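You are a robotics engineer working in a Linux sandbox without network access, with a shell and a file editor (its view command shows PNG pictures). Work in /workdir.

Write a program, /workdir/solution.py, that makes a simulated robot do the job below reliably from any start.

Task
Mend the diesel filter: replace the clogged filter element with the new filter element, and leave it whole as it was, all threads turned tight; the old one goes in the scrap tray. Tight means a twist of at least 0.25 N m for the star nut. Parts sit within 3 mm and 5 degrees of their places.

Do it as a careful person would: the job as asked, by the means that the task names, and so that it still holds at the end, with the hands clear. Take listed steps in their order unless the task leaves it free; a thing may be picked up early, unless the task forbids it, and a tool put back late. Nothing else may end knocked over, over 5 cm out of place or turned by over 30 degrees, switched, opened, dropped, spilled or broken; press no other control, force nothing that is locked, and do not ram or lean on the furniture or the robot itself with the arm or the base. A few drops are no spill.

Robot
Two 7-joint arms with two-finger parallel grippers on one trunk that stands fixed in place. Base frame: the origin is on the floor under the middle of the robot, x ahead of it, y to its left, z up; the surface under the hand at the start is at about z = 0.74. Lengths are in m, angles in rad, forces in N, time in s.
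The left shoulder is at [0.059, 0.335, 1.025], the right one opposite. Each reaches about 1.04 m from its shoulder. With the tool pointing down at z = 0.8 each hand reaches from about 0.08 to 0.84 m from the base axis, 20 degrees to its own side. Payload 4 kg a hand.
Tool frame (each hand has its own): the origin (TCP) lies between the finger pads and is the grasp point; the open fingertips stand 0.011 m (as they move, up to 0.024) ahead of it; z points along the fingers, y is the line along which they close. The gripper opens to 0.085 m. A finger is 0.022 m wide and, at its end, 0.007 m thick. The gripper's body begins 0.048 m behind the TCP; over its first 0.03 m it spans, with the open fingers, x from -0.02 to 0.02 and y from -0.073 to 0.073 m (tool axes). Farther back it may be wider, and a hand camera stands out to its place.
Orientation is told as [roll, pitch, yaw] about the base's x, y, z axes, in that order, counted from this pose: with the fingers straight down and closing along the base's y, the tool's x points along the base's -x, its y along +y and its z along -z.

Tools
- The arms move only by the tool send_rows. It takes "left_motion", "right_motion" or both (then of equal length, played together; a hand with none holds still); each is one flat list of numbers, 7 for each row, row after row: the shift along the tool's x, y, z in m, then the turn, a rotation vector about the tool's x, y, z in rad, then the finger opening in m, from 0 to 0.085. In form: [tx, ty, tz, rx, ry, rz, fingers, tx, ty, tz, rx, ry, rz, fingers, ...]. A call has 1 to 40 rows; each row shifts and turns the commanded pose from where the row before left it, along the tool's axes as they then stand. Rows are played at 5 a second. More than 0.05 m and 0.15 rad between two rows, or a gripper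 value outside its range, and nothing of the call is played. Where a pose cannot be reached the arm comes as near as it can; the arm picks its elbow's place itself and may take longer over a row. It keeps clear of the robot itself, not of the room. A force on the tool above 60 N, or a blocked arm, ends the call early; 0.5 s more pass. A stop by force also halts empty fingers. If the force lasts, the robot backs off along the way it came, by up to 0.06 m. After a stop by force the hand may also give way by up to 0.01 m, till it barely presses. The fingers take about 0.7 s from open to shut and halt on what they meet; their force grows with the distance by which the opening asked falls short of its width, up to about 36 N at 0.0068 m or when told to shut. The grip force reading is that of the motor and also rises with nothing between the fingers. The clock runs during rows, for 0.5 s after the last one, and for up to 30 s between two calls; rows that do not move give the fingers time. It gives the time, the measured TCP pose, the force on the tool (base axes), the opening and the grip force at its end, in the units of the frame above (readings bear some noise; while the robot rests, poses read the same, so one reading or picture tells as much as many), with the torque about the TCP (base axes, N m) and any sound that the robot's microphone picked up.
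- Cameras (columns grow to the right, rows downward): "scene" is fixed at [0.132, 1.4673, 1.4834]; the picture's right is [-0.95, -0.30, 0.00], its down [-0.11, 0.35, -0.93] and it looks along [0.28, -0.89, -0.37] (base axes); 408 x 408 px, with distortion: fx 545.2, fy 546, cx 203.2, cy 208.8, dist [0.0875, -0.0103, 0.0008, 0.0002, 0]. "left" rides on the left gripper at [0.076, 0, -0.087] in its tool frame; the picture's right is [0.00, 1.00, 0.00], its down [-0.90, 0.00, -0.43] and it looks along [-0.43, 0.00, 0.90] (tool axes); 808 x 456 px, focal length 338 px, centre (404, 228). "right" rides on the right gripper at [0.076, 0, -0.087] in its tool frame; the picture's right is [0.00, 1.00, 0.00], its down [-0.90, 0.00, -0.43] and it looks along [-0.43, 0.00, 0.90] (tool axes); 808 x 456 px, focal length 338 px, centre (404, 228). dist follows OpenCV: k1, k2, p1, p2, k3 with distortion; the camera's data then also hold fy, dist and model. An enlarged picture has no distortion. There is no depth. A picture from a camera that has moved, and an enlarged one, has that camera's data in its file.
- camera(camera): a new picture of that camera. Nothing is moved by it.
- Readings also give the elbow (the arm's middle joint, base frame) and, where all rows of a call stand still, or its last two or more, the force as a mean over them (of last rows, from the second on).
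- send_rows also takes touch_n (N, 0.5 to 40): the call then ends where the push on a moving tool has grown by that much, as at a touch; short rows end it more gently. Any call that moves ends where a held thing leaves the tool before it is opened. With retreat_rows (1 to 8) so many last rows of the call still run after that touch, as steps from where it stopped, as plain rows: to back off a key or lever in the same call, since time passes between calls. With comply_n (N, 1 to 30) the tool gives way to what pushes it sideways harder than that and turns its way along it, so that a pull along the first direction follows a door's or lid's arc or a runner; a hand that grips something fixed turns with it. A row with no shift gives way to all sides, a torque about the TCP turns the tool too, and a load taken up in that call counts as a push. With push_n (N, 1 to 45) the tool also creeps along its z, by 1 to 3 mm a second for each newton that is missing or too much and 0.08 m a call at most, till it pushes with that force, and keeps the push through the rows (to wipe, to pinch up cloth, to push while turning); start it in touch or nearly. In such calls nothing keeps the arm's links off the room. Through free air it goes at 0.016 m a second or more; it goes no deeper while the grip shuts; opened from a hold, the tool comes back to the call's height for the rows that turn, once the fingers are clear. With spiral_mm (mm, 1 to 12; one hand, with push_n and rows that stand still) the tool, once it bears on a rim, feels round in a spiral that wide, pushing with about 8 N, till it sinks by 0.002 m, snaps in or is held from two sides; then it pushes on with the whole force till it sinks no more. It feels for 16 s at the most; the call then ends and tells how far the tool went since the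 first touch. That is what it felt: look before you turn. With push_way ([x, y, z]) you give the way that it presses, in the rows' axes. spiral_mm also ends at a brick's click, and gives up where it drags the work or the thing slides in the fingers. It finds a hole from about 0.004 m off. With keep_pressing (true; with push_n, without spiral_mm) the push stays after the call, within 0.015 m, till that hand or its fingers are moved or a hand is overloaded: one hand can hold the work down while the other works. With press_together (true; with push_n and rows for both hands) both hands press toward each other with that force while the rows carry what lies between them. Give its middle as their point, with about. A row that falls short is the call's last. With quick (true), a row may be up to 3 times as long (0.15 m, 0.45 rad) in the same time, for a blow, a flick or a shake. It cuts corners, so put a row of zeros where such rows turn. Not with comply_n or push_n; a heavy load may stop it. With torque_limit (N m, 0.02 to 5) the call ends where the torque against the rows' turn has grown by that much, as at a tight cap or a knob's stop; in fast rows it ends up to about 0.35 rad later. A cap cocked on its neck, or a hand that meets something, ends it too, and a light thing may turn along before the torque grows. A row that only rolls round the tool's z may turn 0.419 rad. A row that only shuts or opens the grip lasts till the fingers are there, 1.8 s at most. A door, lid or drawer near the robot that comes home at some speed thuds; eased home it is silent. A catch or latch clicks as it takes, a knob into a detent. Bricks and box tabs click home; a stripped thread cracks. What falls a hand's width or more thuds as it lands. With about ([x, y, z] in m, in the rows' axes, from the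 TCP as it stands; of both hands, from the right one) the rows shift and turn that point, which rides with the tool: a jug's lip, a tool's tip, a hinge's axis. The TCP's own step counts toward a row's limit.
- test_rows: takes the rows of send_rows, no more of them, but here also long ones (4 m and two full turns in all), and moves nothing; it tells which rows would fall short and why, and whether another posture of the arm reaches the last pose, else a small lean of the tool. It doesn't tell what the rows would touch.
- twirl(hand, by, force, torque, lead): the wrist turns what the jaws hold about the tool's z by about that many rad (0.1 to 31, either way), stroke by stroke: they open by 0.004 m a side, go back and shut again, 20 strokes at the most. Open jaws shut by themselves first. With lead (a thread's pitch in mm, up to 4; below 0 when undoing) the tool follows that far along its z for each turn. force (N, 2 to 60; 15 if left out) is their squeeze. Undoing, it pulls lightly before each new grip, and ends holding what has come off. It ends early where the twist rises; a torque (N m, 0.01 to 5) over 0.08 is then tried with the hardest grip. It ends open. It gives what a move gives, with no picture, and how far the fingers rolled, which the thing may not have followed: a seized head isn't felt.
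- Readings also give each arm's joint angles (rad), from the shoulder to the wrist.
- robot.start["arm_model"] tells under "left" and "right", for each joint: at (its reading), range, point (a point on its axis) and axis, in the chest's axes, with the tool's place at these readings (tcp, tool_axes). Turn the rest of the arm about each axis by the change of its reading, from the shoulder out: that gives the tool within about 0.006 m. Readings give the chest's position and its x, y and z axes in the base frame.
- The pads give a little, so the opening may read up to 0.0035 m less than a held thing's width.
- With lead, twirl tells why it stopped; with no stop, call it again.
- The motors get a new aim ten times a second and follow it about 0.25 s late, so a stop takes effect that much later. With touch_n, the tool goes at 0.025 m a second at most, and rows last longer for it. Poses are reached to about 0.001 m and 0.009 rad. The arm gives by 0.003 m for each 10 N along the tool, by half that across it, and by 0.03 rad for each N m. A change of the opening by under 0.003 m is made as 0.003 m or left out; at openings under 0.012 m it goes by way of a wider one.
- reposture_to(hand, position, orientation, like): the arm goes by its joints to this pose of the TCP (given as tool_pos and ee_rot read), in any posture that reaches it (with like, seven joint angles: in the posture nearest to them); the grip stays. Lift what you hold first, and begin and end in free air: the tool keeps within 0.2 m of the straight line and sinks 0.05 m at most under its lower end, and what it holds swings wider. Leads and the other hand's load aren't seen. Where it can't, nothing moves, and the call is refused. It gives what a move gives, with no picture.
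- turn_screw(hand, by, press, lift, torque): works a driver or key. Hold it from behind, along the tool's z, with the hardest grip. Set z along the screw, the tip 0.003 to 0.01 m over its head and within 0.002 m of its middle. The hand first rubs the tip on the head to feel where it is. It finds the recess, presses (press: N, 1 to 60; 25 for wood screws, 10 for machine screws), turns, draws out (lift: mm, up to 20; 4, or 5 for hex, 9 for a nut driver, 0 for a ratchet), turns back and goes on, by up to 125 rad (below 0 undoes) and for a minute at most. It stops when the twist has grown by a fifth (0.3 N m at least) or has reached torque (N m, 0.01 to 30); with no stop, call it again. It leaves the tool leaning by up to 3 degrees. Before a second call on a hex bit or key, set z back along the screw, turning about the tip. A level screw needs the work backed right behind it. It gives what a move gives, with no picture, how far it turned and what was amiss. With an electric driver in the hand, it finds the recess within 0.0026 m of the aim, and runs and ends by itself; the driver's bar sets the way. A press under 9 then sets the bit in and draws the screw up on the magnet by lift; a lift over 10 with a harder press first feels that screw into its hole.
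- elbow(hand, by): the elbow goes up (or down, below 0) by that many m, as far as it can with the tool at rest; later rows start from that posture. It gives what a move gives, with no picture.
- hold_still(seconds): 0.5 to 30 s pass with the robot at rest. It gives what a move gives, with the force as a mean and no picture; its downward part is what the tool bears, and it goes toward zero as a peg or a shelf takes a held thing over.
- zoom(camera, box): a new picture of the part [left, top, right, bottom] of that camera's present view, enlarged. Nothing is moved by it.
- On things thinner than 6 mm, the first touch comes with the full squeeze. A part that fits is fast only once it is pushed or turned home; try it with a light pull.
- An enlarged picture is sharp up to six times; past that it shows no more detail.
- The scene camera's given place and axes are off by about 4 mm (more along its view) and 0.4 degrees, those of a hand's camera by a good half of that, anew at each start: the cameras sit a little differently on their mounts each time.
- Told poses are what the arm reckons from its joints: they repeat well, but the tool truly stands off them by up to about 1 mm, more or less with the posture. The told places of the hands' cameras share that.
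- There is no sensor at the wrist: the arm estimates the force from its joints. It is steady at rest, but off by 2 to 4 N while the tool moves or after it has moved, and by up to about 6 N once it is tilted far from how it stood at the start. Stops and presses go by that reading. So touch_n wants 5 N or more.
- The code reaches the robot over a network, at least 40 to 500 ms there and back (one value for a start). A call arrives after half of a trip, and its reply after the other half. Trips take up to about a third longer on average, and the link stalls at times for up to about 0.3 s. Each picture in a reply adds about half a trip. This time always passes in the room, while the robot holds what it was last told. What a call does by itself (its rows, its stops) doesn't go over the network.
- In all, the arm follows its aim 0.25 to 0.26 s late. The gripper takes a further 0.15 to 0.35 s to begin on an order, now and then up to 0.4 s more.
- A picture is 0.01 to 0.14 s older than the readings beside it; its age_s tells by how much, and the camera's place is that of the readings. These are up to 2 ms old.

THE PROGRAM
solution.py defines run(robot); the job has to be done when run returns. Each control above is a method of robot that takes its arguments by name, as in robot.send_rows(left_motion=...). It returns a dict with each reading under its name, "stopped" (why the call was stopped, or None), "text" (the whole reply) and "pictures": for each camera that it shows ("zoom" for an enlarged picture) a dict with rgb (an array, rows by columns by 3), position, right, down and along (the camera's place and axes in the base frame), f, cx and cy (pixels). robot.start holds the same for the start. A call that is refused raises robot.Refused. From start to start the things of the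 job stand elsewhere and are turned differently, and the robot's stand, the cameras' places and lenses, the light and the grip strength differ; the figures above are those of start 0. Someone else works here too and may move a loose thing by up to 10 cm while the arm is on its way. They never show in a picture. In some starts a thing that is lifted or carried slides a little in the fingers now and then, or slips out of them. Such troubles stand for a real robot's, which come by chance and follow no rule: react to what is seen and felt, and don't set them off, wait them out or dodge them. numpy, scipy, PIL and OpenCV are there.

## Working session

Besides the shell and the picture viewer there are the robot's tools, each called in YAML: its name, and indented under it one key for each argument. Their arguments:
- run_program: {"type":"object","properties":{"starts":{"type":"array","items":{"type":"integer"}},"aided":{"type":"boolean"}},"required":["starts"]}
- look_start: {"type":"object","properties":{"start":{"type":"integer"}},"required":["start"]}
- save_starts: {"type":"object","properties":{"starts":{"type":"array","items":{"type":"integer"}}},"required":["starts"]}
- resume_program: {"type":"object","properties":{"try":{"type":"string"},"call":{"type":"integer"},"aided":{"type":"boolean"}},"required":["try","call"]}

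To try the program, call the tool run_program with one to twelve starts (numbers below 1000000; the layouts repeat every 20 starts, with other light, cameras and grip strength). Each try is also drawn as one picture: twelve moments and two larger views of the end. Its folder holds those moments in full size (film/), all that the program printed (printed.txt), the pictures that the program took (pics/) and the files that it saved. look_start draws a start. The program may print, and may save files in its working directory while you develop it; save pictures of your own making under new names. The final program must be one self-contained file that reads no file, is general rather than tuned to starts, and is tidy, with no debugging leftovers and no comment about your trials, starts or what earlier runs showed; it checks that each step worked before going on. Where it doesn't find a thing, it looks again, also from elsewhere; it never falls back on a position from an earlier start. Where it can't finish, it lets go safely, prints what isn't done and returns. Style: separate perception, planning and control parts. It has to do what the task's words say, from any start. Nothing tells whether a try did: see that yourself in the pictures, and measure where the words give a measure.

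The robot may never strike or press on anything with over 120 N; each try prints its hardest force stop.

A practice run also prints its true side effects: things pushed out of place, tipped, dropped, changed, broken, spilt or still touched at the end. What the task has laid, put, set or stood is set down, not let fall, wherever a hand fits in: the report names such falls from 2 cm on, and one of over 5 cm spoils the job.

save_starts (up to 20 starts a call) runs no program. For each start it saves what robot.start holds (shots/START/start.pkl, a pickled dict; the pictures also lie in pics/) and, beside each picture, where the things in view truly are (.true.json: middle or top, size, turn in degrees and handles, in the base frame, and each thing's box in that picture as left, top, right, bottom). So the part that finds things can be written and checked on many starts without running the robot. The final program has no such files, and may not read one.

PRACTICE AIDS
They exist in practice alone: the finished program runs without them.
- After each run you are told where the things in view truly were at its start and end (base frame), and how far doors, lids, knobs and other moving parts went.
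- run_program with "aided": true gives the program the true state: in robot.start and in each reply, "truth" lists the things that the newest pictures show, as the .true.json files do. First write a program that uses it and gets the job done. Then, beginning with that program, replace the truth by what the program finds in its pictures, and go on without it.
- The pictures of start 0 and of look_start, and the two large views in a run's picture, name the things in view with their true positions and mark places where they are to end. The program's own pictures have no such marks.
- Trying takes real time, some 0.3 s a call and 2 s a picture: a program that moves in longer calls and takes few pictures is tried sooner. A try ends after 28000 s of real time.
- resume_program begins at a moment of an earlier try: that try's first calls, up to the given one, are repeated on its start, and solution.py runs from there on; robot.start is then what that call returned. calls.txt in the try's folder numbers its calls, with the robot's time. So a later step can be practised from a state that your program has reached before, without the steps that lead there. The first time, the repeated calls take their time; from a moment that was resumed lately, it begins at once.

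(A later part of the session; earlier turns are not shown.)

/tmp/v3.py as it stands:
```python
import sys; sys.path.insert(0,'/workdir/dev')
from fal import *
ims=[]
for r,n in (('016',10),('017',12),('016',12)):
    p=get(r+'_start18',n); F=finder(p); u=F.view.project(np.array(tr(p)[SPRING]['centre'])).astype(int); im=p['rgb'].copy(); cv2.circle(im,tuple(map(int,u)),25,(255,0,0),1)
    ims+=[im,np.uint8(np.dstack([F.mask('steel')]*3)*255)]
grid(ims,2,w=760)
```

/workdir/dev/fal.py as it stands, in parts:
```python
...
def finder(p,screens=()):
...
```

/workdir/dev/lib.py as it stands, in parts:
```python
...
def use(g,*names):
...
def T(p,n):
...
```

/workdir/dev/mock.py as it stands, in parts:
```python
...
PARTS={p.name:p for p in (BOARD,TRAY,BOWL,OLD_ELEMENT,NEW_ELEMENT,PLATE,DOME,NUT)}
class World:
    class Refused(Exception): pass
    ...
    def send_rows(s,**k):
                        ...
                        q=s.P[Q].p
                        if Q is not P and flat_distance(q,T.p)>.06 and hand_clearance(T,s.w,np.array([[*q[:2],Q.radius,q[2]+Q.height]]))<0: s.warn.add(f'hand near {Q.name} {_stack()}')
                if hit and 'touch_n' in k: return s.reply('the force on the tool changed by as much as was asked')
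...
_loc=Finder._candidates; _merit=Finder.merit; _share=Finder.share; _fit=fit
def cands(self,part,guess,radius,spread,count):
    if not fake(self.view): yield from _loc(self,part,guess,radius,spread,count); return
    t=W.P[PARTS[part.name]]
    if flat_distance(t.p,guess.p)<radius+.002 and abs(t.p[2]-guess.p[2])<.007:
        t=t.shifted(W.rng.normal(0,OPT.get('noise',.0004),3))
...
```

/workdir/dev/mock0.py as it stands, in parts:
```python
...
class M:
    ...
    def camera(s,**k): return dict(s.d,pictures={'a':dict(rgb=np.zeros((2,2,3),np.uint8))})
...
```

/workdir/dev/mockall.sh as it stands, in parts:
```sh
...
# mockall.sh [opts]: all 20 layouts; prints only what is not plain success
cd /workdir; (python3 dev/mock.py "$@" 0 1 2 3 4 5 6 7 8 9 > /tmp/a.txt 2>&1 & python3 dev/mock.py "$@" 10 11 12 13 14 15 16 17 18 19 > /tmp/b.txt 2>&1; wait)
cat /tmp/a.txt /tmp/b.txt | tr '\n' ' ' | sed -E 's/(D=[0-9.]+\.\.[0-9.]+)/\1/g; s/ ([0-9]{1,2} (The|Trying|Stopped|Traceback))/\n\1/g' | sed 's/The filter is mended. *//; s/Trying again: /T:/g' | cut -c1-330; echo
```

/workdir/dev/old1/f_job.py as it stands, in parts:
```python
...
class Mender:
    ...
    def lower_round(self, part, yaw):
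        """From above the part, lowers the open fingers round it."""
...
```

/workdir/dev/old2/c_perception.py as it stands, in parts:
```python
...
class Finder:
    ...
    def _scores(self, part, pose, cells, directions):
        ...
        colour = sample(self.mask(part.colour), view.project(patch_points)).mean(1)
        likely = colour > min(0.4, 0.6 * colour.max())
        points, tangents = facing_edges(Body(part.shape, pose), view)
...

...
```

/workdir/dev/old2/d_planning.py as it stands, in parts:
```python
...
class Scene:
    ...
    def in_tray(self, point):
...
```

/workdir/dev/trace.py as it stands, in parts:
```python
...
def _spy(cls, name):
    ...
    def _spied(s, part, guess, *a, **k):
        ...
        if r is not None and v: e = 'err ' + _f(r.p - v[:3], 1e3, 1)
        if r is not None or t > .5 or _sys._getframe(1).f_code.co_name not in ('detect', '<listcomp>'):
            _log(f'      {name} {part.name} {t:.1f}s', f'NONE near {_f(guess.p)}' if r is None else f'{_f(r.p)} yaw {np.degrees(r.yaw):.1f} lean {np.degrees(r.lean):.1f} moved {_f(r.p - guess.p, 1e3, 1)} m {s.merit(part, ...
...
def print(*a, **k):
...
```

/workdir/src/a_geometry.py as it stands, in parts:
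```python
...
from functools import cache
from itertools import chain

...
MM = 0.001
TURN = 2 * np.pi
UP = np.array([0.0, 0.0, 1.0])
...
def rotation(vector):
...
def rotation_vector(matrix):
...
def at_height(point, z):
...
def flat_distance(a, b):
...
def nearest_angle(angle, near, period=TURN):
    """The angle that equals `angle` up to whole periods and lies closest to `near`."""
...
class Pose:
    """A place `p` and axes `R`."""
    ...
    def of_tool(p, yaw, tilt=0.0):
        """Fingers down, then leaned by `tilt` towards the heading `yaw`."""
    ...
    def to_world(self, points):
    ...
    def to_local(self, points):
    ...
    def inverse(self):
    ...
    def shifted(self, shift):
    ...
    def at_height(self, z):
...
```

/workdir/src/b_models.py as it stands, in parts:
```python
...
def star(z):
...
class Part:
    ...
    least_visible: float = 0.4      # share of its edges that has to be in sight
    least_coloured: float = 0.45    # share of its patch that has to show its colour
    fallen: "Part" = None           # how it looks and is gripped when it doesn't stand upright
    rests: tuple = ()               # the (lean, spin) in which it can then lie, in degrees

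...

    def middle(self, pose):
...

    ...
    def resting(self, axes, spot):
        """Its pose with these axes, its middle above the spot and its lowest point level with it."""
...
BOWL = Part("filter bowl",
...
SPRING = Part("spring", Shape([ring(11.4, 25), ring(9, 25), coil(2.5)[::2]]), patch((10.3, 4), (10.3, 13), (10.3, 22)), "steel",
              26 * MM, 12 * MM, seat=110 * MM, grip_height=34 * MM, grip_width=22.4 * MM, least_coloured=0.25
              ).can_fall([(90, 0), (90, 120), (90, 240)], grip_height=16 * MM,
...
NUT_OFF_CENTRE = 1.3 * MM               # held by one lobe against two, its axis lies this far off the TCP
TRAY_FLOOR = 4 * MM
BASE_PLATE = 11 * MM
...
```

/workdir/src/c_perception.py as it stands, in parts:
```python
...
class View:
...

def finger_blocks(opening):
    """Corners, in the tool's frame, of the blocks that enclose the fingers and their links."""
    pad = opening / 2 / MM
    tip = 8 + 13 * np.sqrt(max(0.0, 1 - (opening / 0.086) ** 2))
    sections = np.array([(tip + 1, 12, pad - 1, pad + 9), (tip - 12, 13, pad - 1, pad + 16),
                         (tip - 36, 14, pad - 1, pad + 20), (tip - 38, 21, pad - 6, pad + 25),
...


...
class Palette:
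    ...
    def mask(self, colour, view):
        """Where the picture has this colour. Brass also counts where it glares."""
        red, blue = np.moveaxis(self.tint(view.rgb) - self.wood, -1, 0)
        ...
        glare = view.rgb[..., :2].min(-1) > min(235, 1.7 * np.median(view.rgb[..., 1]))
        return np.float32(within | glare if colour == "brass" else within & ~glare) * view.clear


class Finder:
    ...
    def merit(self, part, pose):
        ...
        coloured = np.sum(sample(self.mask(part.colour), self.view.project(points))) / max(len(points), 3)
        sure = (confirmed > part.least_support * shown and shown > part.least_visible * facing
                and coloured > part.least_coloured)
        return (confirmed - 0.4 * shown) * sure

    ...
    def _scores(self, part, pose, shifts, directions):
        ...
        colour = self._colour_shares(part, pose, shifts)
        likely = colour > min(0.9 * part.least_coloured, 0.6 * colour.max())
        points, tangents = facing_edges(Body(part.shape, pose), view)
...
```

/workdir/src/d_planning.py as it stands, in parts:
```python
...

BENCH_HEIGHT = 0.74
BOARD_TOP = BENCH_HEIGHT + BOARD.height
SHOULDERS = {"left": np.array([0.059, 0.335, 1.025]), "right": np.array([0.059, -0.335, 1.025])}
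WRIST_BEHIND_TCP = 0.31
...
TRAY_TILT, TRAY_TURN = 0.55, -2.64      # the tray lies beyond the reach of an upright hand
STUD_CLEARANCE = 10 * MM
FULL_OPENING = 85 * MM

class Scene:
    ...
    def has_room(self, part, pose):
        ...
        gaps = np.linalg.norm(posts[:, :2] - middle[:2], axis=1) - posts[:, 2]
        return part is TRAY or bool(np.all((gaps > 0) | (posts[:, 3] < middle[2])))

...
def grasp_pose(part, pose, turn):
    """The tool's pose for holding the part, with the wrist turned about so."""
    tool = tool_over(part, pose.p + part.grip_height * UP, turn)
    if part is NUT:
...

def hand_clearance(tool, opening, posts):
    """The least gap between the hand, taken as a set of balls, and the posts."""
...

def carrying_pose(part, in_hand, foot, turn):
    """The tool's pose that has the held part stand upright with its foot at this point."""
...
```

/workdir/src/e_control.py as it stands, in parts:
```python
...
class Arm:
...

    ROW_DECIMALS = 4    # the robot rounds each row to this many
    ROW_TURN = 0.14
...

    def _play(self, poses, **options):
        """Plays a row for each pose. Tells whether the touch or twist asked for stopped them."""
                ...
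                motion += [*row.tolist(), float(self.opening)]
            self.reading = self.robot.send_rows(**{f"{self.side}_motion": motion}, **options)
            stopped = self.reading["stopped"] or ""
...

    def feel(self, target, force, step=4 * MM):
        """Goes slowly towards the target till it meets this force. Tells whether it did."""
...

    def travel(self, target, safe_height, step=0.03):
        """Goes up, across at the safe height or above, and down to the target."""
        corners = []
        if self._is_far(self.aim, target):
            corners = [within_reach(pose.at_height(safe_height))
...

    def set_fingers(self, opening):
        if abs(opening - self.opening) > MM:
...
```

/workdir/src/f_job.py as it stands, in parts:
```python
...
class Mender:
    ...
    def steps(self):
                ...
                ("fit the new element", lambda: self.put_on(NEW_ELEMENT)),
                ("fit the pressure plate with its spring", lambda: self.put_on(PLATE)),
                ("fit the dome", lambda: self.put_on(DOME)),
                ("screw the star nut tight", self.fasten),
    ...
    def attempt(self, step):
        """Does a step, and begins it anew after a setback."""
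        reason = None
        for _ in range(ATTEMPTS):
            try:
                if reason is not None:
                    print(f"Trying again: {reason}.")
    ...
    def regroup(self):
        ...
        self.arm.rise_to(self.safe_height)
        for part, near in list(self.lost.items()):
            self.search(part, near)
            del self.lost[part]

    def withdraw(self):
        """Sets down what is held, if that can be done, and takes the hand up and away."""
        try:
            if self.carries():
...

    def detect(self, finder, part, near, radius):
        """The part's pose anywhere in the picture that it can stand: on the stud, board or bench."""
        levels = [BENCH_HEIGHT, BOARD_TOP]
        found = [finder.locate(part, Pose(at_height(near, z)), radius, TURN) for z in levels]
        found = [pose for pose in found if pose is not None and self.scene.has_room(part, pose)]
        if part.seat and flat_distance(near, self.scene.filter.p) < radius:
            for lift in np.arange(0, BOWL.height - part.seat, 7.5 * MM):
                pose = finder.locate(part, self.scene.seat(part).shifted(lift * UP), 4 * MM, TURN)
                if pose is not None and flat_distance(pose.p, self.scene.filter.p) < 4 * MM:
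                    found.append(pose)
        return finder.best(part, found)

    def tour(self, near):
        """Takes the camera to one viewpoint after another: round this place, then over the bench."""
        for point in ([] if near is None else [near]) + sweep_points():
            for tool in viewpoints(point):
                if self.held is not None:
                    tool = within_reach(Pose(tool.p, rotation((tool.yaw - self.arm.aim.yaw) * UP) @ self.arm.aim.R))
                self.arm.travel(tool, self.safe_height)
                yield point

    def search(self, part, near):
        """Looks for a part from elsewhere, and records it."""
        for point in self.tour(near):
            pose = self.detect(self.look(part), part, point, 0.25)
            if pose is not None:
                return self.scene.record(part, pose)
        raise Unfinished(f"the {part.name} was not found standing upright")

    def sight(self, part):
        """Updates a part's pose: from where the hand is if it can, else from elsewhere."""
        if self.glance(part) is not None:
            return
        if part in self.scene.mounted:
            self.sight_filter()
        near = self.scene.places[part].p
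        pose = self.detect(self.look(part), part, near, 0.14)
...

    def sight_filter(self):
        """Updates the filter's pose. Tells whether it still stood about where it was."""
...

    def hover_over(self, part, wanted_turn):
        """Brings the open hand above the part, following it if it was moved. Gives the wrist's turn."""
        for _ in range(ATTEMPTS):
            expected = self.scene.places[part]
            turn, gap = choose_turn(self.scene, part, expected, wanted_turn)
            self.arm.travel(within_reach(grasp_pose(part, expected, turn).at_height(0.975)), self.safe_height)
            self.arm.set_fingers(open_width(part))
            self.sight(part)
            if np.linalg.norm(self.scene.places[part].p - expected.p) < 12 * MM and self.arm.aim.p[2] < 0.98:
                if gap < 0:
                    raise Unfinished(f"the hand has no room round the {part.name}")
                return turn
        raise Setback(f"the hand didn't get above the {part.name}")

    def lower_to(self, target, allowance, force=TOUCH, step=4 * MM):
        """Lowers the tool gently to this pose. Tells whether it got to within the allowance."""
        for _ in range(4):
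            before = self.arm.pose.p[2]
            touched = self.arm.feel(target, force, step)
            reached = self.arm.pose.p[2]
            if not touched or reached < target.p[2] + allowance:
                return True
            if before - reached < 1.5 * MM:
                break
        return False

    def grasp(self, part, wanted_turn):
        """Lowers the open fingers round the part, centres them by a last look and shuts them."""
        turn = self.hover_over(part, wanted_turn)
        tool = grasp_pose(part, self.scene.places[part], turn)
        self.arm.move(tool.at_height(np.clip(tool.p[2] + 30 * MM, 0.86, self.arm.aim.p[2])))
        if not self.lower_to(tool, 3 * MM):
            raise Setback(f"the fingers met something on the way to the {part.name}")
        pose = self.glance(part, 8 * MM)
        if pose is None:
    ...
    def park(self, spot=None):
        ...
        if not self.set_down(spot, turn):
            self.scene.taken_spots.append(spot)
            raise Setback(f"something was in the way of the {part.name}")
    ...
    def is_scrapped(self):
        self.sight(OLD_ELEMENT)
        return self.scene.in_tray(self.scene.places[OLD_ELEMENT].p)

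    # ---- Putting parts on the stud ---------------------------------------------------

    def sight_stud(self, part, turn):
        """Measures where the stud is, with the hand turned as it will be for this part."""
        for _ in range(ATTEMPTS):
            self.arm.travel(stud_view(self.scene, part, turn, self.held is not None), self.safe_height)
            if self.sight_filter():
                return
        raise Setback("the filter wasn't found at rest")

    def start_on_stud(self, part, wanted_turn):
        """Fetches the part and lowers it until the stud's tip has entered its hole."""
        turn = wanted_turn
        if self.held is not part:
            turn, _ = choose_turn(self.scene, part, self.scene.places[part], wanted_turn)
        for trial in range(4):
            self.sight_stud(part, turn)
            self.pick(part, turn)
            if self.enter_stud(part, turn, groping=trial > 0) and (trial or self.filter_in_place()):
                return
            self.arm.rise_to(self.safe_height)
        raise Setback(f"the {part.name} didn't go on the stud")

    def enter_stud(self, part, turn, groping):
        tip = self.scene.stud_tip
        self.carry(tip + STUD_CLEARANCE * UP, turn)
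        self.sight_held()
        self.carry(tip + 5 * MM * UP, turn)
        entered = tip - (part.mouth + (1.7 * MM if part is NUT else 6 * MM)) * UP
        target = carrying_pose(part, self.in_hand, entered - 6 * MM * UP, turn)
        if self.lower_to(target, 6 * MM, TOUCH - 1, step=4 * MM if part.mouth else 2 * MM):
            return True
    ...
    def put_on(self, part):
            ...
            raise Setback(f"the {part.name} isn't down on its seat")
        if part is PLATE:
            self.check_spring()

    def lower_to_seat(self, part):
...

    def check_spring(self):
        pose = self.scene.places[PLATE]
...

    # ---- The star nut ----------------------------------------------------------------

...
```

View /workdir/pics/m.jpg

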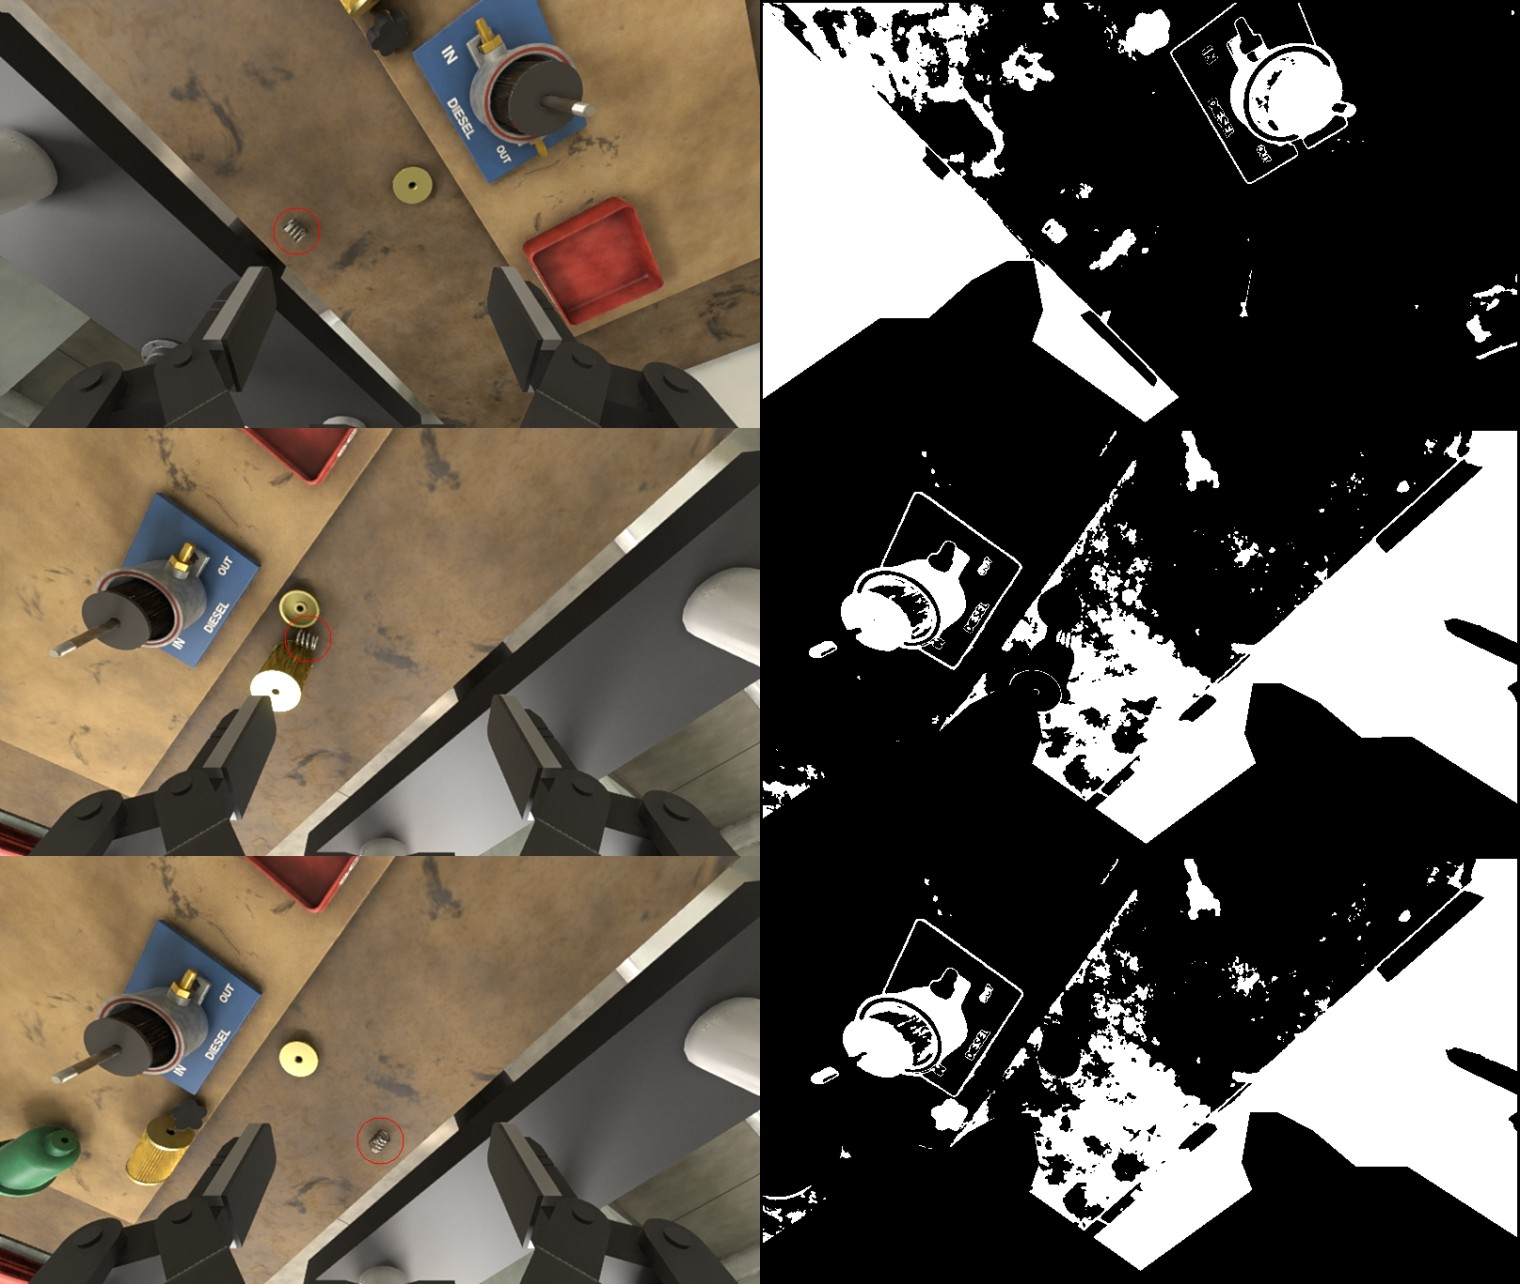

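```bash
cd /workdir && python3 - <<'E'
def sub(f,a,b):
    s=open(f).read(); assert s.count(a)==1,(f,a,s.count(a)); open(f,'w').write(s.replace(a,b))
C='src/c_perception.py'
sub(C,'''        """Where the picture has this colour. Brass also counts where it glares."""''','''        """Where the picture has this colour. Brass also counts where it glares; steel only as wire."""''')
sub(C,'''        return np.float32(within | glare if colour == "brass" else within & ~glare) * view.clear
''','''        if colour == "steel":
            return self._near_wires(view, within) * view.clear
        return np.float32(within | glare if colour == "brass" else within & ~glare) * view.clear

    @staticmethod
    def _near_wires(view, within):
        """The surroundings of the thin, bright lines that lie within this mask."""
        width = int(4 * MM / view.pixel_size(at_height(view.camera.p, BOARD_TOP))) | 1
        disc = cv2.getStructuringElement(cv2.MORPH_ELLIPSE, (width + 2, width + 2))
        ground = cv2.morphologyEx(view.rgb[..., 2], cv2.MORPH_OPEN, disc)
        return cv2.dilate(np.float32(within & (view.rgb[..., 2] > 1.2 * ground + 8)), disc)
''')
sub('src/d_planning.py','''BENCH_HEIGHT = 0.74
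BOARD_TOP = BENCH_HEIGHT + BOARD.height
''','')
sub('src/b_models.py','TRAY_FLOOR = 4 * MM','BENCH_HEIGHT = 0.74\nBOARD_TOP = BENCH_HEIGHT + BOARD.height\nTRAY_FLOOR = 4 * MM')
sub('src/b_models.py',', least_coloured=0.25','')
sub('src/b_models.py','''    least_coloured: float = 0.45    # share of its patch that has to show its colour
''','')
sub(C,'''        sure = (confirmed > part.least_support * shown and shown > part.least_visible * facing
                and coloured > part.least_coloured)
''','''        sure = confirmed > part.least_support * shown and shown > part.least_visible * facing and coloured > 0.45
''')
sub(C,"min(0.9 * part.least_coloured, 0.6","min(0.4, 0.6")
E
sed -i "s/(('016',10),('017',12),('016',12))/(('016',10),('017',12),('016',23),('017',21))/; s/w=760/w=600/" /tmp/v3.py; python3 /tmp/v3.py; cd dev;  time OMP_NUM_THREADS=1 python3 t5.py spring 9,10,11,12,13,14,16,17,18,19 | grep -v ': - ' | tr '\n' ';'
```

```text
014/10 spring: FALSE [0.56 0.02 0.78] l22 m9 2s;015/12 spring: FALSE [0.53 0.06 0.77] l97 m24 2s;015/16 spring: FALSE [0.54 0.07 0.78] l90 m14 3s;015/18 spring: FALSE [0.54 0.07 0.78] l86 m25 3s;016/9 spring: ok 2mm m45 2s;016/10 spring: LEAN 0/90 m10 1s;016/12 spring: LEAN 0/90 m17 1s;016/16 spring: ok 2mm m49 4s;016/18 spring: FALSE [0.54 0.07 0.77] l90 m22 2s;017/9 spring: ok 2mm m46 2s;017/12 spring: ok 4mm m52 1s;017/16 spring: ok 10mm m47 2s;017/17 spring: ok 1mm m43 2s;
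real	0m44.570s
user	1m14.220s
sys	0m3.872s
```

View /workdir/pics/m.jpg

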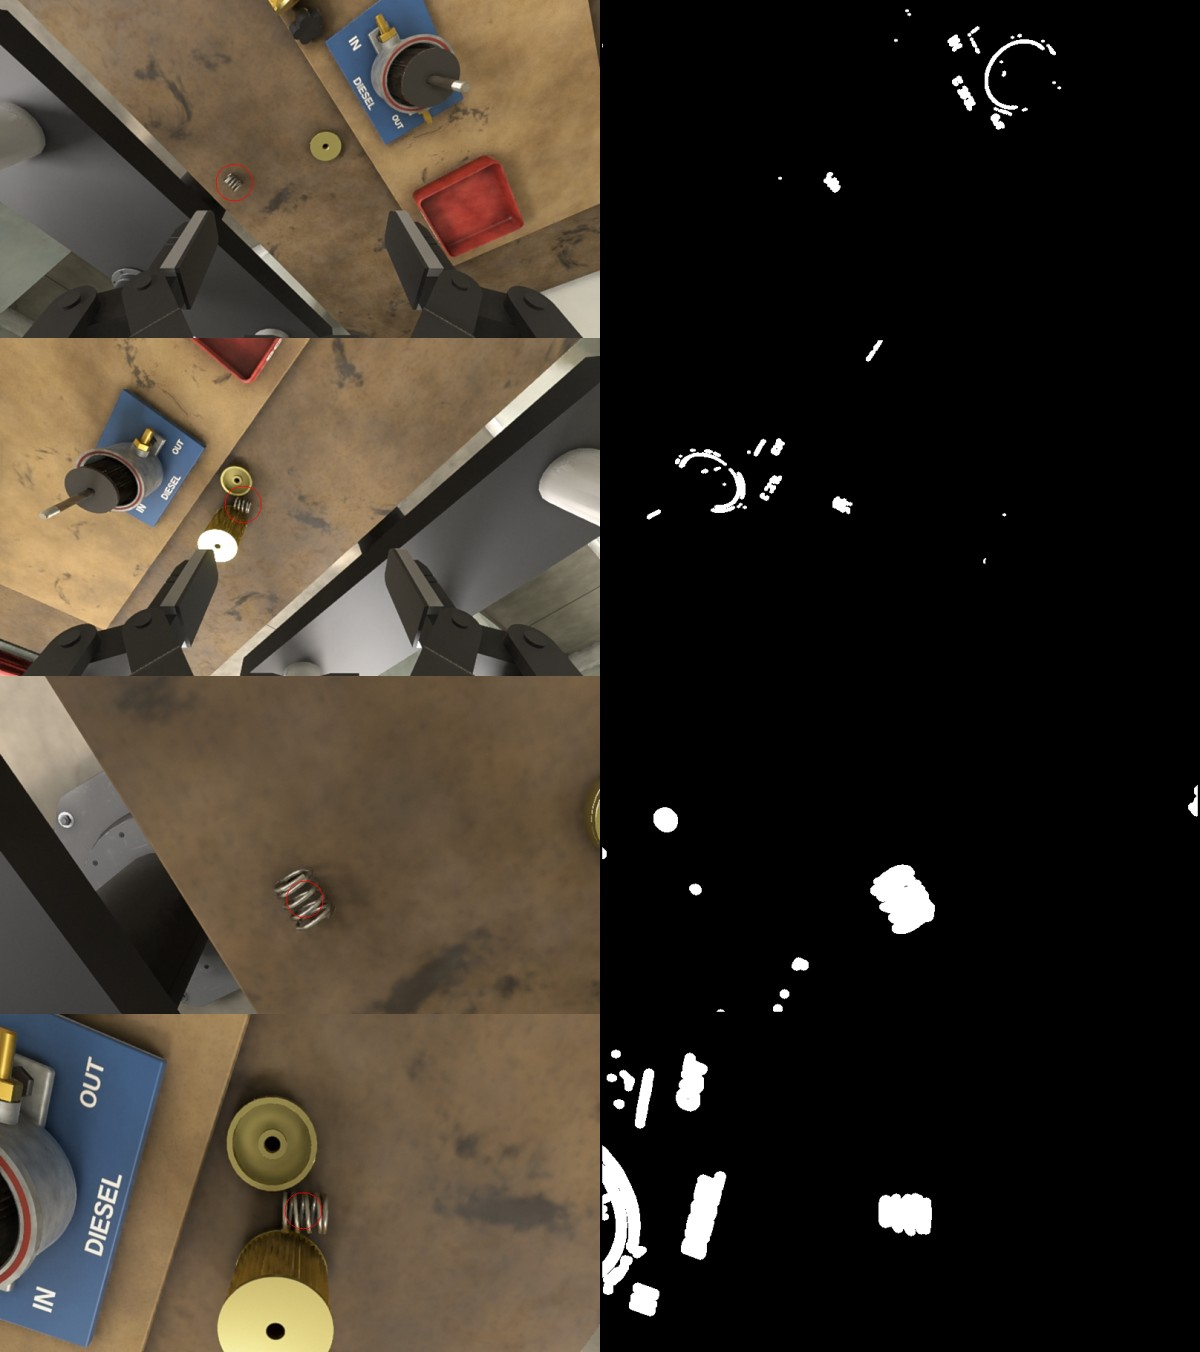

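```bash
cd /workdir && python3 - <<'E'
def sub(f,a,b):
    s=open(f).read(); assert s.count(a)==1,(f,a,s.count(a)); open(f,'w').write(s.replace(a,b))
def between(f,a,b,new):
    s=open(f).read(); i=s.index(a); j=s.index(b,i); open(f,'w').write(s[:i]+new+s[j:])
B='src/b_models.py'; C='src/c_perception.py'; D='src/d_planning.py'; E='src/e_control.py'; F='src/f_job.py'
sub(C,'''that lie within this mask."""''','''that lie within this mask, lettering on blue apart."""''')
sub(C,'''        ground = cv2.morphologyEx(view.rgb[..., 2], cv2.MORPH_OPEN, disc)
        return cv2.dilate(np.float32(within & (view.rgb[..., 2] > 1.2 * ground + 8)), disc)
''','''        ground = cv2.morphologyEx(view.rgb, cv2.MORPH_OPEN, disc)
        wires = within & (view.rgb[..., 2] > 1.2 * ground[..., 2] + 8) & (ground[..., 2] < 1.15 * ground[..., 0])
        return cv2.dilate(np.float32(wires), disc)
''')
sub(C,'''def finger_blocks(opening):''','''def finger_reach(opening):
    """How far the fingertips stand ahead of the TCP."""
    return (8 + 13 * np.sqrt(max(0.0, 1 - (opening / 0.086) ** 2))) * MM


def finger_blocks(opening):''')
sub(C,'''    pad = opening / 2 / MM
    tip = 8 + 13 * np.sqrt(max(0.0, 1 - (opening / 0.086) ** 2))
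''','''    pad, tip = opening / 2 / MM, finger_reach(opening) / MM
''')
sub(D,"(posts[:, 3] < middle[2])","(posts[:, 3] < middle[2] + 8 * MM)")
sub(D,'''    tool = tool_over(part, pose.p + part.grip_height * UP, turn)''','''    tool = tool_over(part, pose.to_world(part.grip_height * UP), turn)''')
between(D,'def hand_clearance(','def carrying_pose(','''def hand_balls(tool, opening):
    """Centres and radii of balls that fill the fingers, the hand, its camera and the wrist."""
    pad, tip = opening / 2 / MM, finger_reach(opening) / MM
    finger = [(9, pad + 3, tip - 2, 2.5), (-9, pad + 3, tip - 2, 2.5), (0, pad + 5, tip - 13, 13),
              (0, pad + 13, -20, 18), (0, 50, -60, 26)]
    balls = MM * np.array([(x, side * y, z, radius) for side in (1, -1) for x, y, z, radius in finger]
                          + [(80, 0, -95, 35)] + [(0, 0, -z, 50) for z in (100, 170, 240, 310)])
    return tool.to_world(balls[:, :3]), balls[:, 3]


def floor_clearance(scene, tool, opening):
    centres, radii = hand_balls(tool, opening)
    return float(np.min(centres[:, 2] - radii - scene.floor(centres)))


def hand_clearance(scene, tool, opening, posts):
    """The least gap between the hand and the posts; below 0 also under the floor or out of reach."""
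    centres, radii = hand_balls(tool, opening)
    beside = np.linalg.norm(centres[:, None, :2] - posts[:, :2], axis=-1) - posts[:, 2]
    above = centres[:, 2:] - posts[:, 3]
    gap = np.min(np.hypot(np.maximum(beside, 0), np.maximum(above, 0)) - radii[:, None], initial=1.0)
    margin = min(floor_clearance(scene, tool, opening), 12 * MM - flat_distance(within_reach(tool).p, tool.p))
    return gap if margin > 0 else min(gap, margin)


def choose_turn(scene, part, pose, wanted):
    """The wrist's turn at which the hand holds the part at this pose with room about it, and that room."""
    limit = max(GRASP_TURN, abs(wanted))
    turns = np.clip(wanted + np.linspace(-5, 5, 51), -limit, limit)
    posts = scene.posts(but=part, but_at=pose.p)
    gaps = np.array([hand_clearance(scene, grasp_pose(part, pose, turn), open_width(part), posts) for turn in turns])
    best = np.argmax(np.minimum(gaps, 20 * MM) - 2 * MM * abs(turns - wanted))
    return turns[best], gaps[best]


def tipping_headings(part, pose):
    """The headings along which the fingers can take the part to tip it about their closing axis."""
    if np.sin(pose.lean) > 0.45:
        return np.arctan2(pose.R[1, 2], pose.R[0, 2]) + np.array([0, TURN / 2])
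    return np.arctan2(pose.R[1, 0], pose.R[0, 0]) + np.arange(10) * TURN / 10


def pinch_point(part, pose, closing_axis):
    """The point midway between the two places at which the pads meet a fallen part."""
    waist = star(0)[:, :3] if part is NUT else np.zeros((1, 3))
    points = pose.to_world(waist + part.fallen.grip_height * UP)
    return (points[np.argmax(points @ closing_axis)] + points[np.argmin(points @ closing_axis)]) / 2


def putting_pose(part, in_hand, spot, turn, tilt):
    """The tool's pose, so turned and tilted, that has the held part's lowest point on the spot."""
    axes = Pose.of_tool(spot, easy_yaw(spot) + turn, tilt).R
    return part.resting(axes @ in_hand.R, spot) @ in_hand.inverse()


def tipping_grasps(scene, part, spot):
    """Yields (cost, grasp, end tilt): ways to take a loose part and tip it upright on the spot,
    or as nearly so as the wrist allows. Low parts are taken with the pads' lowest corners."""
    pose, model, posts = scene.places[part], part.fallen, scene.posts(but=part)
    for yaw, tilt in product(tipping_headings(part, pose), np.linspace(*TILT_RANGE, 14)):
        axes = Pose.of_tool(spot, yaw, tilt).R
        lean = np.arctan2(pose.R[:2, 2] @ [np.cos(yaw), np.sin(yaw)], pose.R[2, 2])
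        if abs(lean) > 2.6:
            lean = nearest_angle(lean, -np.pi * np.sign(tilt))
        end_tilt = np.clip(tilt + lean, *TILT_RANGE)
        pinch = pinch_point(part, pose, axes[:, 1])
        for on_pad in PAD_POINTS:
            grasp = Pose(pinch - axes @ on_pad, axes)
            put = putting_pose(part, grasp.inverse() @ pose, spot, 0.0, end_tilt)
            centres, radii = hand_balls(put, model.grip_width)
            if min(floor_clearance(scene, grasp, model.grip_width), np.min(centres[:, 2] - radii) - spot[2]) > 1.5 * MM:
                gap = hand_clearance(scene, grasp, open_width(model), posts)
                if gap > 0:
                    effort = 0.1 * tilt ** 2 + 0.05 * end_tilt ** 2 + 10 * (np.linalg.norm(on_pad) - min(gap, 15 * MM))
                    yield abs(tilt + lean - end_tilt) + effort, grasp, end_tilt
                break


def tipping_plans(scene, part, spot):
    """Yields (grasp, poses for setting the part down) for each way to tip it, the best first."""
    pose, posts = scene.places[part], scene.posts(but=part)
    for _, grasp, end_tilt in sorted(tipping_grasps(scene, part, spot), key=lambda entry: entry[0]):
        puts = [putting_pose(part, grasp.inverse() @ pose, spot, turn, end_tilt) for turn in PUTTING_TURNS]
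        yield grasp, [put for put in puts if hand_clearance(scene, put, open_width(part.fallen), posts) > 10 * MM]


def route(start, target, safe_height):
    """The corners of a way up, across at the safe height or above, and down to the target."""
    low_ends = [pose for pose in (start, target) if pose.p[2] < safe_height - MM and is_far(start, target)]
    return [within_reach(pose.at_height(safe_height)) for pose in low_ends] + [target]


def is_far(start, target):
    return flat_distance(start.p, target.p) > 15 * MM or np.linalg.norm(rotation_vector(start.R.T @ target.R)) > 0.5


''')
sub(D,'''STUD_CLEARANCE = 10 * MM
''','''TILT_RANGE = (-1.2, 0.75)       # of a hand near the bench: with its camera up, and down
PUTTING_TURNS = (1.2, -1.2, 0.7, -0.7, 1.7, -1.7, 0.0, 2.3, -2.3)
PAD_POINTS = sorted((np.array([x, 0, z]) * MM for x in (0, 4, -4, 7, -7) for z in (0, 4, 8, 11, 14)), key=np.linalg.norm)
TIPPING_HEIGHT = 1.0
STUD_CLEARANCE = 10 * MM
''')
sub('src/a_geometry.py','import chain','import chain, islice, product')
between(E,'    def _play(','            self.reading = self.robot.send_rows','''    def _rows(self, poses, pivot=Pose(0 * UP)):
        """The rows that lead from the aim through these poses, and the aim that they leave."""
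        aim, motion = self.aim, []
        for pose in poses:
            step = (aim @ pivot).inverse() @ pose @ pivot
            row = np.round([*step.p, *rotation_vector(step.R)], self.ROW_DECIMALS)
            aim = aim @ pivot @ Pose(row[:3], rotation(row[3:])) @ pivot.inverse()
            motion += [*row.tolist(), float(self.opening)]
        return {f"{self.side}_motion": motion}, aim

    def _play(self, poses, **options):
        """Plays a row for each pose. Tells whether the touch or twist asked for stopped them."""
        for first in range(0, len(poses), self.MOST_ROWS):
            rows, aim = self._rows(poses[first:first + self.MOST_ROWS], Pose(options.get("about", 0 * UP)))
''')
sub(E,'''send_rows(**{f"{self.side}_motion": motion}, **options)''','''send_rows(**rows, **options)''')
sub(E,'''    ROW_DECIMALS = 4''','''    MOST_ROWS = 40
    ROW_DECIMALS = 4''')
between(E,'''    @staticmethod
    def _is_far''','    def feel(','''    def _path(self, corners, step):
        poses, start, yaw = [], self.aim, self.yaw
        for corner in corners:
            line, yaw = self._line(start, yaw, corner, step)
            if is_far(start, corner):
                line[:-1] = [within_reach(pose, self.side) for pose in line[:-1]]
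            poses += line + [corner] * bool(corner is corners[-1] or corner.p[2] > start.p[2] + 5 * MM)
            start = corner
        return poses

    def can_move(self, *corners):
        """Whether the arm could go through these poses. Nothing is moved."""
        poses = self._path(corners, 0.03)
        rows, _ = self._rows([chunk[-1] for chunk in np.array_split(poses, min(len(poses), self.MOST_ROWS))])
        try:
            return "every row is in reach" in self.robot.test_rows(**rows)["text"]
        except self.robot.Refused:
            return False

    def move(self, *corners, step=0.025):
        """Goes through these poses along straight lines, and comes to rest at the last one."""
        self._play(self._path(corners, step))
        if np.linalg.norm(self.pose.p - self.aim.p) > 4 * MM:
            self.aim = self.pose

''')
between(E,'    def travel(','    def set_fingers','''    def travel(self, target, safe_height, step=0.03):
        self.move(*route(self.aim, target, safe_height), step=step)

''')
# job
sub(F,'''                ("fit the pressure plate with its spring", lambda: self.put_on(PLATE)),
''','''                ("fit the pressure plate", lambda: self.put_on(PLATE)),
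                ("see that the spring sits on the pressure plate", self.fit_spring),
''')
sub(F,'''        reason = None
        for _ in range(ATTEMPTS):''','''        reason = None
        if self.scene:
            self.scene.obstacles.clear()
        for _ in range(ATTEMPTS):''')
sub(F,'''        for part, near in list(self.lost.items()):
            self.search(part, near)
            del self.lost[part]
''','''        for part, near in list(self.lost.items()):
            self.search(part, near)
            del self.lost[part]
            for other, pose in self.scene.loose(but=part):
                if flat_distance(pose.p, self.scene.places[part].p) < 0.15:
                    self.sight(other)
''')
between(F,'    def detect(','    def tour(','''    def detect(self, finder, part, near, radius):
        """The part's pose anywhere in the picture that it can be: on the stud, or loose on the bench."""
        found = finder.locate_loose(part, near, radius, self.scene.floor)
        found = [pose for pose in found if self.scene.has_room(part, pose)]
        if part.seat and flat_distance(near, self.scene.filter.p) < radius:
            for lift in np.arange(0, BOWL.height - part.seat, 7.5 * MM):
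                pose = finder.locate(part, self.scene.seat(part).shifted(lift * UP), 4 * MM, TURN)
                if pose is not None and flat_distance(pose.p, self.scene.filter.p) < 4 * MM:
                    found.append(pose)
        return finder.best(part, found)

    def scan(self, part, near, radius):
        """Seeks the part round this place, makes sure by an enlarged picture and records it."""
        pose = self.detect(self.look(part), part, near, radius)
        pose = pose and self.detect(self.look(part, pose), part, part.middle(pose), 25 * MM)
        if pose is not None:
            self.scene.record(part, pose)
        return pose

''')
between(F,'    def search(','    def sight_filter(','''    def search(self, part, near):
        """Looks for a part from elsewhere, and records it."""
        if not any(self.scan(part, point, 0.25) for point in self.tour(near)):
            raise Unfinished(f"the {part.name} was not found")

    def sight(self, part):
        """Updates a part's pose: from where the hand is if it can, else from elsewhere."""
        if self.glance(part) is not None:
            return
        if part in self.scene.mounted:
            self.sight_filter()
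        if self.scan(part, self.scene.places[part].p, 0.14) is None:
            self.search(part, self.scene.places[part].p)

''')
between(F,'    def hover_over(','    def lower_to(','''    def hover_over(self, part, wanted_turn):
        """Brings the open hand above the part, following it if it was moved. Gives the wrist's turn."""
        for _ in range(ATTEMPTS):
            expected = self.scene.places[part]
            turn, _ = choose_turn(self.scene, part, expected, wanted_turn)
            self.arm.travel(within_reach(grasp_pose(part, expected, turn).at_height(0.975)), self.safe_height)
            self.arm.set_fingers(open_width(part))
            self.sight(part)
            if np.linalg.norm(self.scene.places[part].p - expected.p) < 12 * MM and self.arm.aim.p[2] < 0.98:
                return turn
        raise Setback(f"the hand didn't get above the {part.name}")

    def approach(self, part, wanted_turn):
        """Hovers over the part, after making it stand where it can be taken. Gives the wrist's turn."""
        for _ in range(ATTEMPTS):
            turn = self.hover_over(part, wanted_turn)
            pose = self.scene.places[part]
            turn, gap = choose_turn(self.scene, part, pose, turn)
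            if gap > 0 and pose.lean < 0.1:
                return turn
            if part in self.scene.mounted:
                break
            self.stand_up(part)
        raise Unfinished(f"the {part.name} doesn't stand where the hand can take it")

''')
sub(F,'''        turn = self.hover_over(part, wanted_turn)
        tool = grasp_pose(part, self.scene.places[part], turn)
        self.arm.move(tool.at_height(np.clip(tool.p[2] + 30 * MM, 0.86, self.arm.aim.p[2])))
        if not self.lower_to(tool, 3 * MM):
            raise Setback(f"the fingers met something on the way to the {part.name}")
''','''        turn = self.approach(part, wanted_turn)
        tool = grasp_pose(part, self.scene.places[part], turn)
        self.arm.travel(tool.at_height(np.clip(tool.p[2] + 30 * MM, 0.86, self.arm.aim.p[2])), self.safe_height, 0.025)
        self.lower_round(part, tool)
''')
sub(F,'''    def grasp(self''','''    def lower_round(self, part, tool):
        """Lowers the open fingers to this pose, and notes where they were if they meet something."""
        if not self.lower_to(tool, 3 * MM):
            tips = self.arm.pose.to_world([(0, side * (self.arm.width / 2 + 3 * MM), 10 * MM) for side in (1, -1)])
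            self.scene.obstacles += [(x, y, MM, z) for x, y, z in tips]
            raise Setback(f"the fingers met something on the way to the {part.name}")

    def grasp(self''')
sub(F,"self.scene.taken_spots.append(spot)","self.scene.obstacles.append((*spot[:2], 30 * MM, self.foot[2]))")
sub(F,'''        self.sight(OLD_ELEMENT)
        return self.scene.in_tray(self.scene.places[OLD_ELEMENT].p)
''','''        self.sight(OLD_ELEMENT)
        return self.scene.is_scrapped()

    # ---- Parts that have fallen ------------------------------------------------------

    def stand_up(self, part):
        """Moves a loose part to a free spot and tips it towards upright, then sees how it rests."""
        spot = self.free_spot(part)
        self.hover_over(part, 0.0)
        grasp, put = self.choose_tipping(part, spot)
        self.arm.set_fingers(open_width(part.fallen))
        self.arm.travel(grasp.shifted(HOVER * UP), TIPPING_HEIGHT)
        self.lower_round(part, grasp)
        self.lost[part] = spot
        self.scene.remove(part)
        self.shut_on(part.fallen)
        try:
            self.arm.move(grasp.shifted(20 * MM * UP), step=0.01)
            self.arm.travel(put.shifted(25 * MM * UP), TIPPING_HEIGHT)
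        finally:
            if self.grips(part.fallen):
                self.lower_to(self.arm.aim.at_height(put.p[2] - 10 * MM), 15 * MM, step=3 * MM)
        self.regroup()

    def choose_tipping(self, part, spot):
        """The best grasp and setting-down pose for tipping the part that the arm can reach."""
        for grasp, puts in islice(tipping_plans(self.scene, part, spot), 40):
            way_in = route(self.arm.aim, grasp, TIPPING_HEIGHT)
            if puts and self.arm.can_move(*way_in):
                for put in puts:
                    if self.arm.can_move(*way_in, *route(grasp, put, TIPPING_HEIGHT)):
                        return grasp, put
        raise Unfinished(f"the {part.name} lies where the hand can't take it")
''')
sub(F,'''        if part is PLATE:
            self.check_spring()
''','')
between(F,'    def check_spring(','    # ---- The star nut','''    def fit_spring(self):
        """The spring travels on its plate. If it has come off, it is found and put back."""
        if self.held is None and SPRING not in self.scene.places:
            self.hover_over(PLATE, self.arm.turn)
            plate = self.scene.places[PLATE]
            seen, brass = self.look(PLATE, plate).share("brass", plate.to_world(SPRING_COIL))
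            if brass < 0.8 * seen:
                return
            self.search(SPRING, plate.p)
        self.put_on(SPRING)
        self.scene.remove(SPRING)

''')
s=open('dev/mock.py').read()
s=s.replace("hand_clearance(T,s.w,np.array([[*q[:2],Q.radius,q[2]+Q.height]]))<0","hand_clearance(FLAT,T,s.w,np.array([[*q[:2],Q.radius,q[2]+Q.height]]))<0 and flat_distance(within_reach(T).p,T.p)<.012").replace("class World:","class FLAT: floor=staticmethod(lambda p:0)\nclass World:")
s=s.replace("def cands(self,part,guess,radius,spread,count):","def cands(self,part,guess,radius,spread,count,floor=None):").replace("_loc(self,part,guess,radius,spread,count); return","_loc(self,part,guess,radius,spread,count,floor); return\n    if guess.is_fallen: return").replace("abs(t.p[2]-guess.p[2])<.007","(floor or abs(t.p[2]-guess.p[2])<.007)")
open('dev/mock.py','w').write(s)
E
sed -i "s/('detect', '<listcomp>')/('detect', '<listcomp>', 'locate_loose')/" dev/trace.py
dev/build.sh dev && dev/mockall.sh
```

```text
1824 solution.py
0 ok=True twist=0.50 sim=535 calls=[246, 66] cpu=8 D=0.377..0.715
1 ok=True twist=0.50 sim=536 calls=[246, 66] cpu=8 D=0.387..0.715
2 ok=True twist=0.50 sim=540 calls=[249, 68] cpu=7 D=0.394..0.715
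3 ok=True twist=0.50 sim=535 calls=[246, 66] cpu=10 D=0.391..0.715
4 ok=True twist=0.50 sim=551 calls=[265, 75] cpu=11 D=0.475..0.726
5 ok=True twist=0.55 sim=548 calls=[254, 67] cpu=9 D=0.396..0.715
6 ok=True twist=0.50 sim=535 calls=[246, 66] cpu=12 D=0.386..0.715
7 ok=True twist=0.50 sim=534 calls=[246, 66] cpu=10 D=0.441..0.715
8 ok=True twist=0.55 sim=536 calls=[247, 66] cpu=8 D=0.365..0.715
9 ok=True twist=0.55 sim=552 calls=[263, 70] cpu=8 D=0.417..0.715
10 ok=True twist=0.50 sim=531 calls=[244, 66] cpu=9 D=0.463..0.715
11 ok=True twist=0.50 sim=553 calls=[259, 71] cpu=9 D=0.459..0.715
12 ok=True twist=0.50 sim=545 calls=[258, 74] cpu=9 D=0.471..0.726
13 ok=True twist=0.50 sim=544 calls=[258, 74] cpu=13 D=0.448..0.715
14 ok=True twist=0.50 sim=544 calls=[258, 74] cpu=10 D=0.460..0.715
15 ok=True twist=0.61 sim=541 calls=[255, 67] cpu=9 D=0.407..0.715
16 ok=True twist=0.50 sim=553 calls=[261, 73] cpu=11 D=0.428..0.715
17 ok=True twist=0.50 sim=534 calls=[244, 66] cpu=8 D=0.363..0.715
18 ok=True twist=0.55 sim=533 calls=[247, 68] cpu=9 D=0.408..0.715
19 ok=True twist=0.50 sim=544 calls=[255, 67] cpu=8 D=0.387..0.715 
```

```bash
cd /workdir && python3 - <<'E'
def sub(f,a,b):
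    s=open(f).read(); assert s.count(a)==1,(f,a,s.count(a)); open(f,'w').write(s.replace(a,b))
sub('src/f_job.py','''            if gap > 0 and pose.lean < 0.1:
                return turn
            if part in self.scene.mounted:
                break
''','''            if part in self.scene.mounted or (gap > 0 and pose.lean < 0.1):
                return turn
''')
E
cat > dev/t6.py <<'E'
from lib import *
import time
use(globals(),'a','b','c','d')
rng=np.random.default_rng(0)
for P in (NEW_ELEMENT,DOME,PLATE,SPRING,NUT):
  for l,s in P.rests[:1 if P is SPRING else 9]:
    res=[]; t0=time.time(); N=30
    while len(res)<N:
        sc=Scene(Pose([.585,.07,.752])); sc.board=Pose([.655,.07,.74]); sc.remove(P)
        c=np.array([.5,.12,0])+np.r_[rng.normal(0,.1,2),0]; c[2]=sc.floor(c)
        if c[0]<.28 or depth_inside(BOWL,sc.filter,c)>-P.radius or abs(depth_inside(BOARD,sc.board,c))<P.radius*.7: continue
        sc.places[P]=P.resting(rotation(rng.uniform(0,7)*UP)@Rotation.from_euler('zy',(s,l),degrees=True).as_matrix(),c)
        spot=np.array([.427,.229,.74]); r=None
        for g,puts in tipping_plans(sc,P,spot):
            if puts:
                ih=g.inverse()@sc.places[P]; q=puts[0]@ih; tl=lambda T:np.arctan2(-T.R[2,0],-T.R[2,2])
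                r=(np.degrees(q.lean),tl(g),tl(puts[0]),*(g.to_local(pinch_point(P,sc.places[P],g.R[:,1]))[::2]*1e3),len(puts)); break
        res.append(r)
    ok=np.array([r for r in res if r]); print(P.name,l,s,f'{len(ok)}/{N} {(time.time()-t0)/N:.2f}s lean left',np.round(np.percentile(ok[:,0],[50,80,100])),'typical',np.round(ok[0],2),np.round(ok[1],2))
E
cd dev; python3 t6.py
```

```text
new element 90 0 29/30 0.02s lean left [ 0.  2. 90.] typical [ 0.    0.45 -1.12  0.    0.    5.  ] [ 0.    0.45 -1.12  0.    0.    5.  ]
dome 97 0 30/30 0.01s lean left [ 0. 13. 45.] typical [28.25 -0.   -1.2   0.    0.    5.  ] [45.43 -0.15  0.75  0.    0.    6.  ]
dome 180 0 30/30 0.06s lean left [68. 68. 77.] typical [68.27  0.75 -1.2   0.    0.    5.  ] [68.27  0.75 -1.2   0.    0.    5.  ]Traceback (most recent call last):
  File "/workdir/dev/t6.py", line 19, in <module>
    ok=np.array([r for r in res if r]); print(P.name,l,s,f'{len(ok)}/{N} {(time.time()-t0)/N:.2f}s lean left',np.round(np.percentile(ok[:,0],[50,80,100])),'typical',np.round(ok[0],2),np.round(ok[1],2))
                                                                                                                                     ~~^^^^^
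IndexError: too many indices for array: array is 1-dimensional, but 2 were indexed
```

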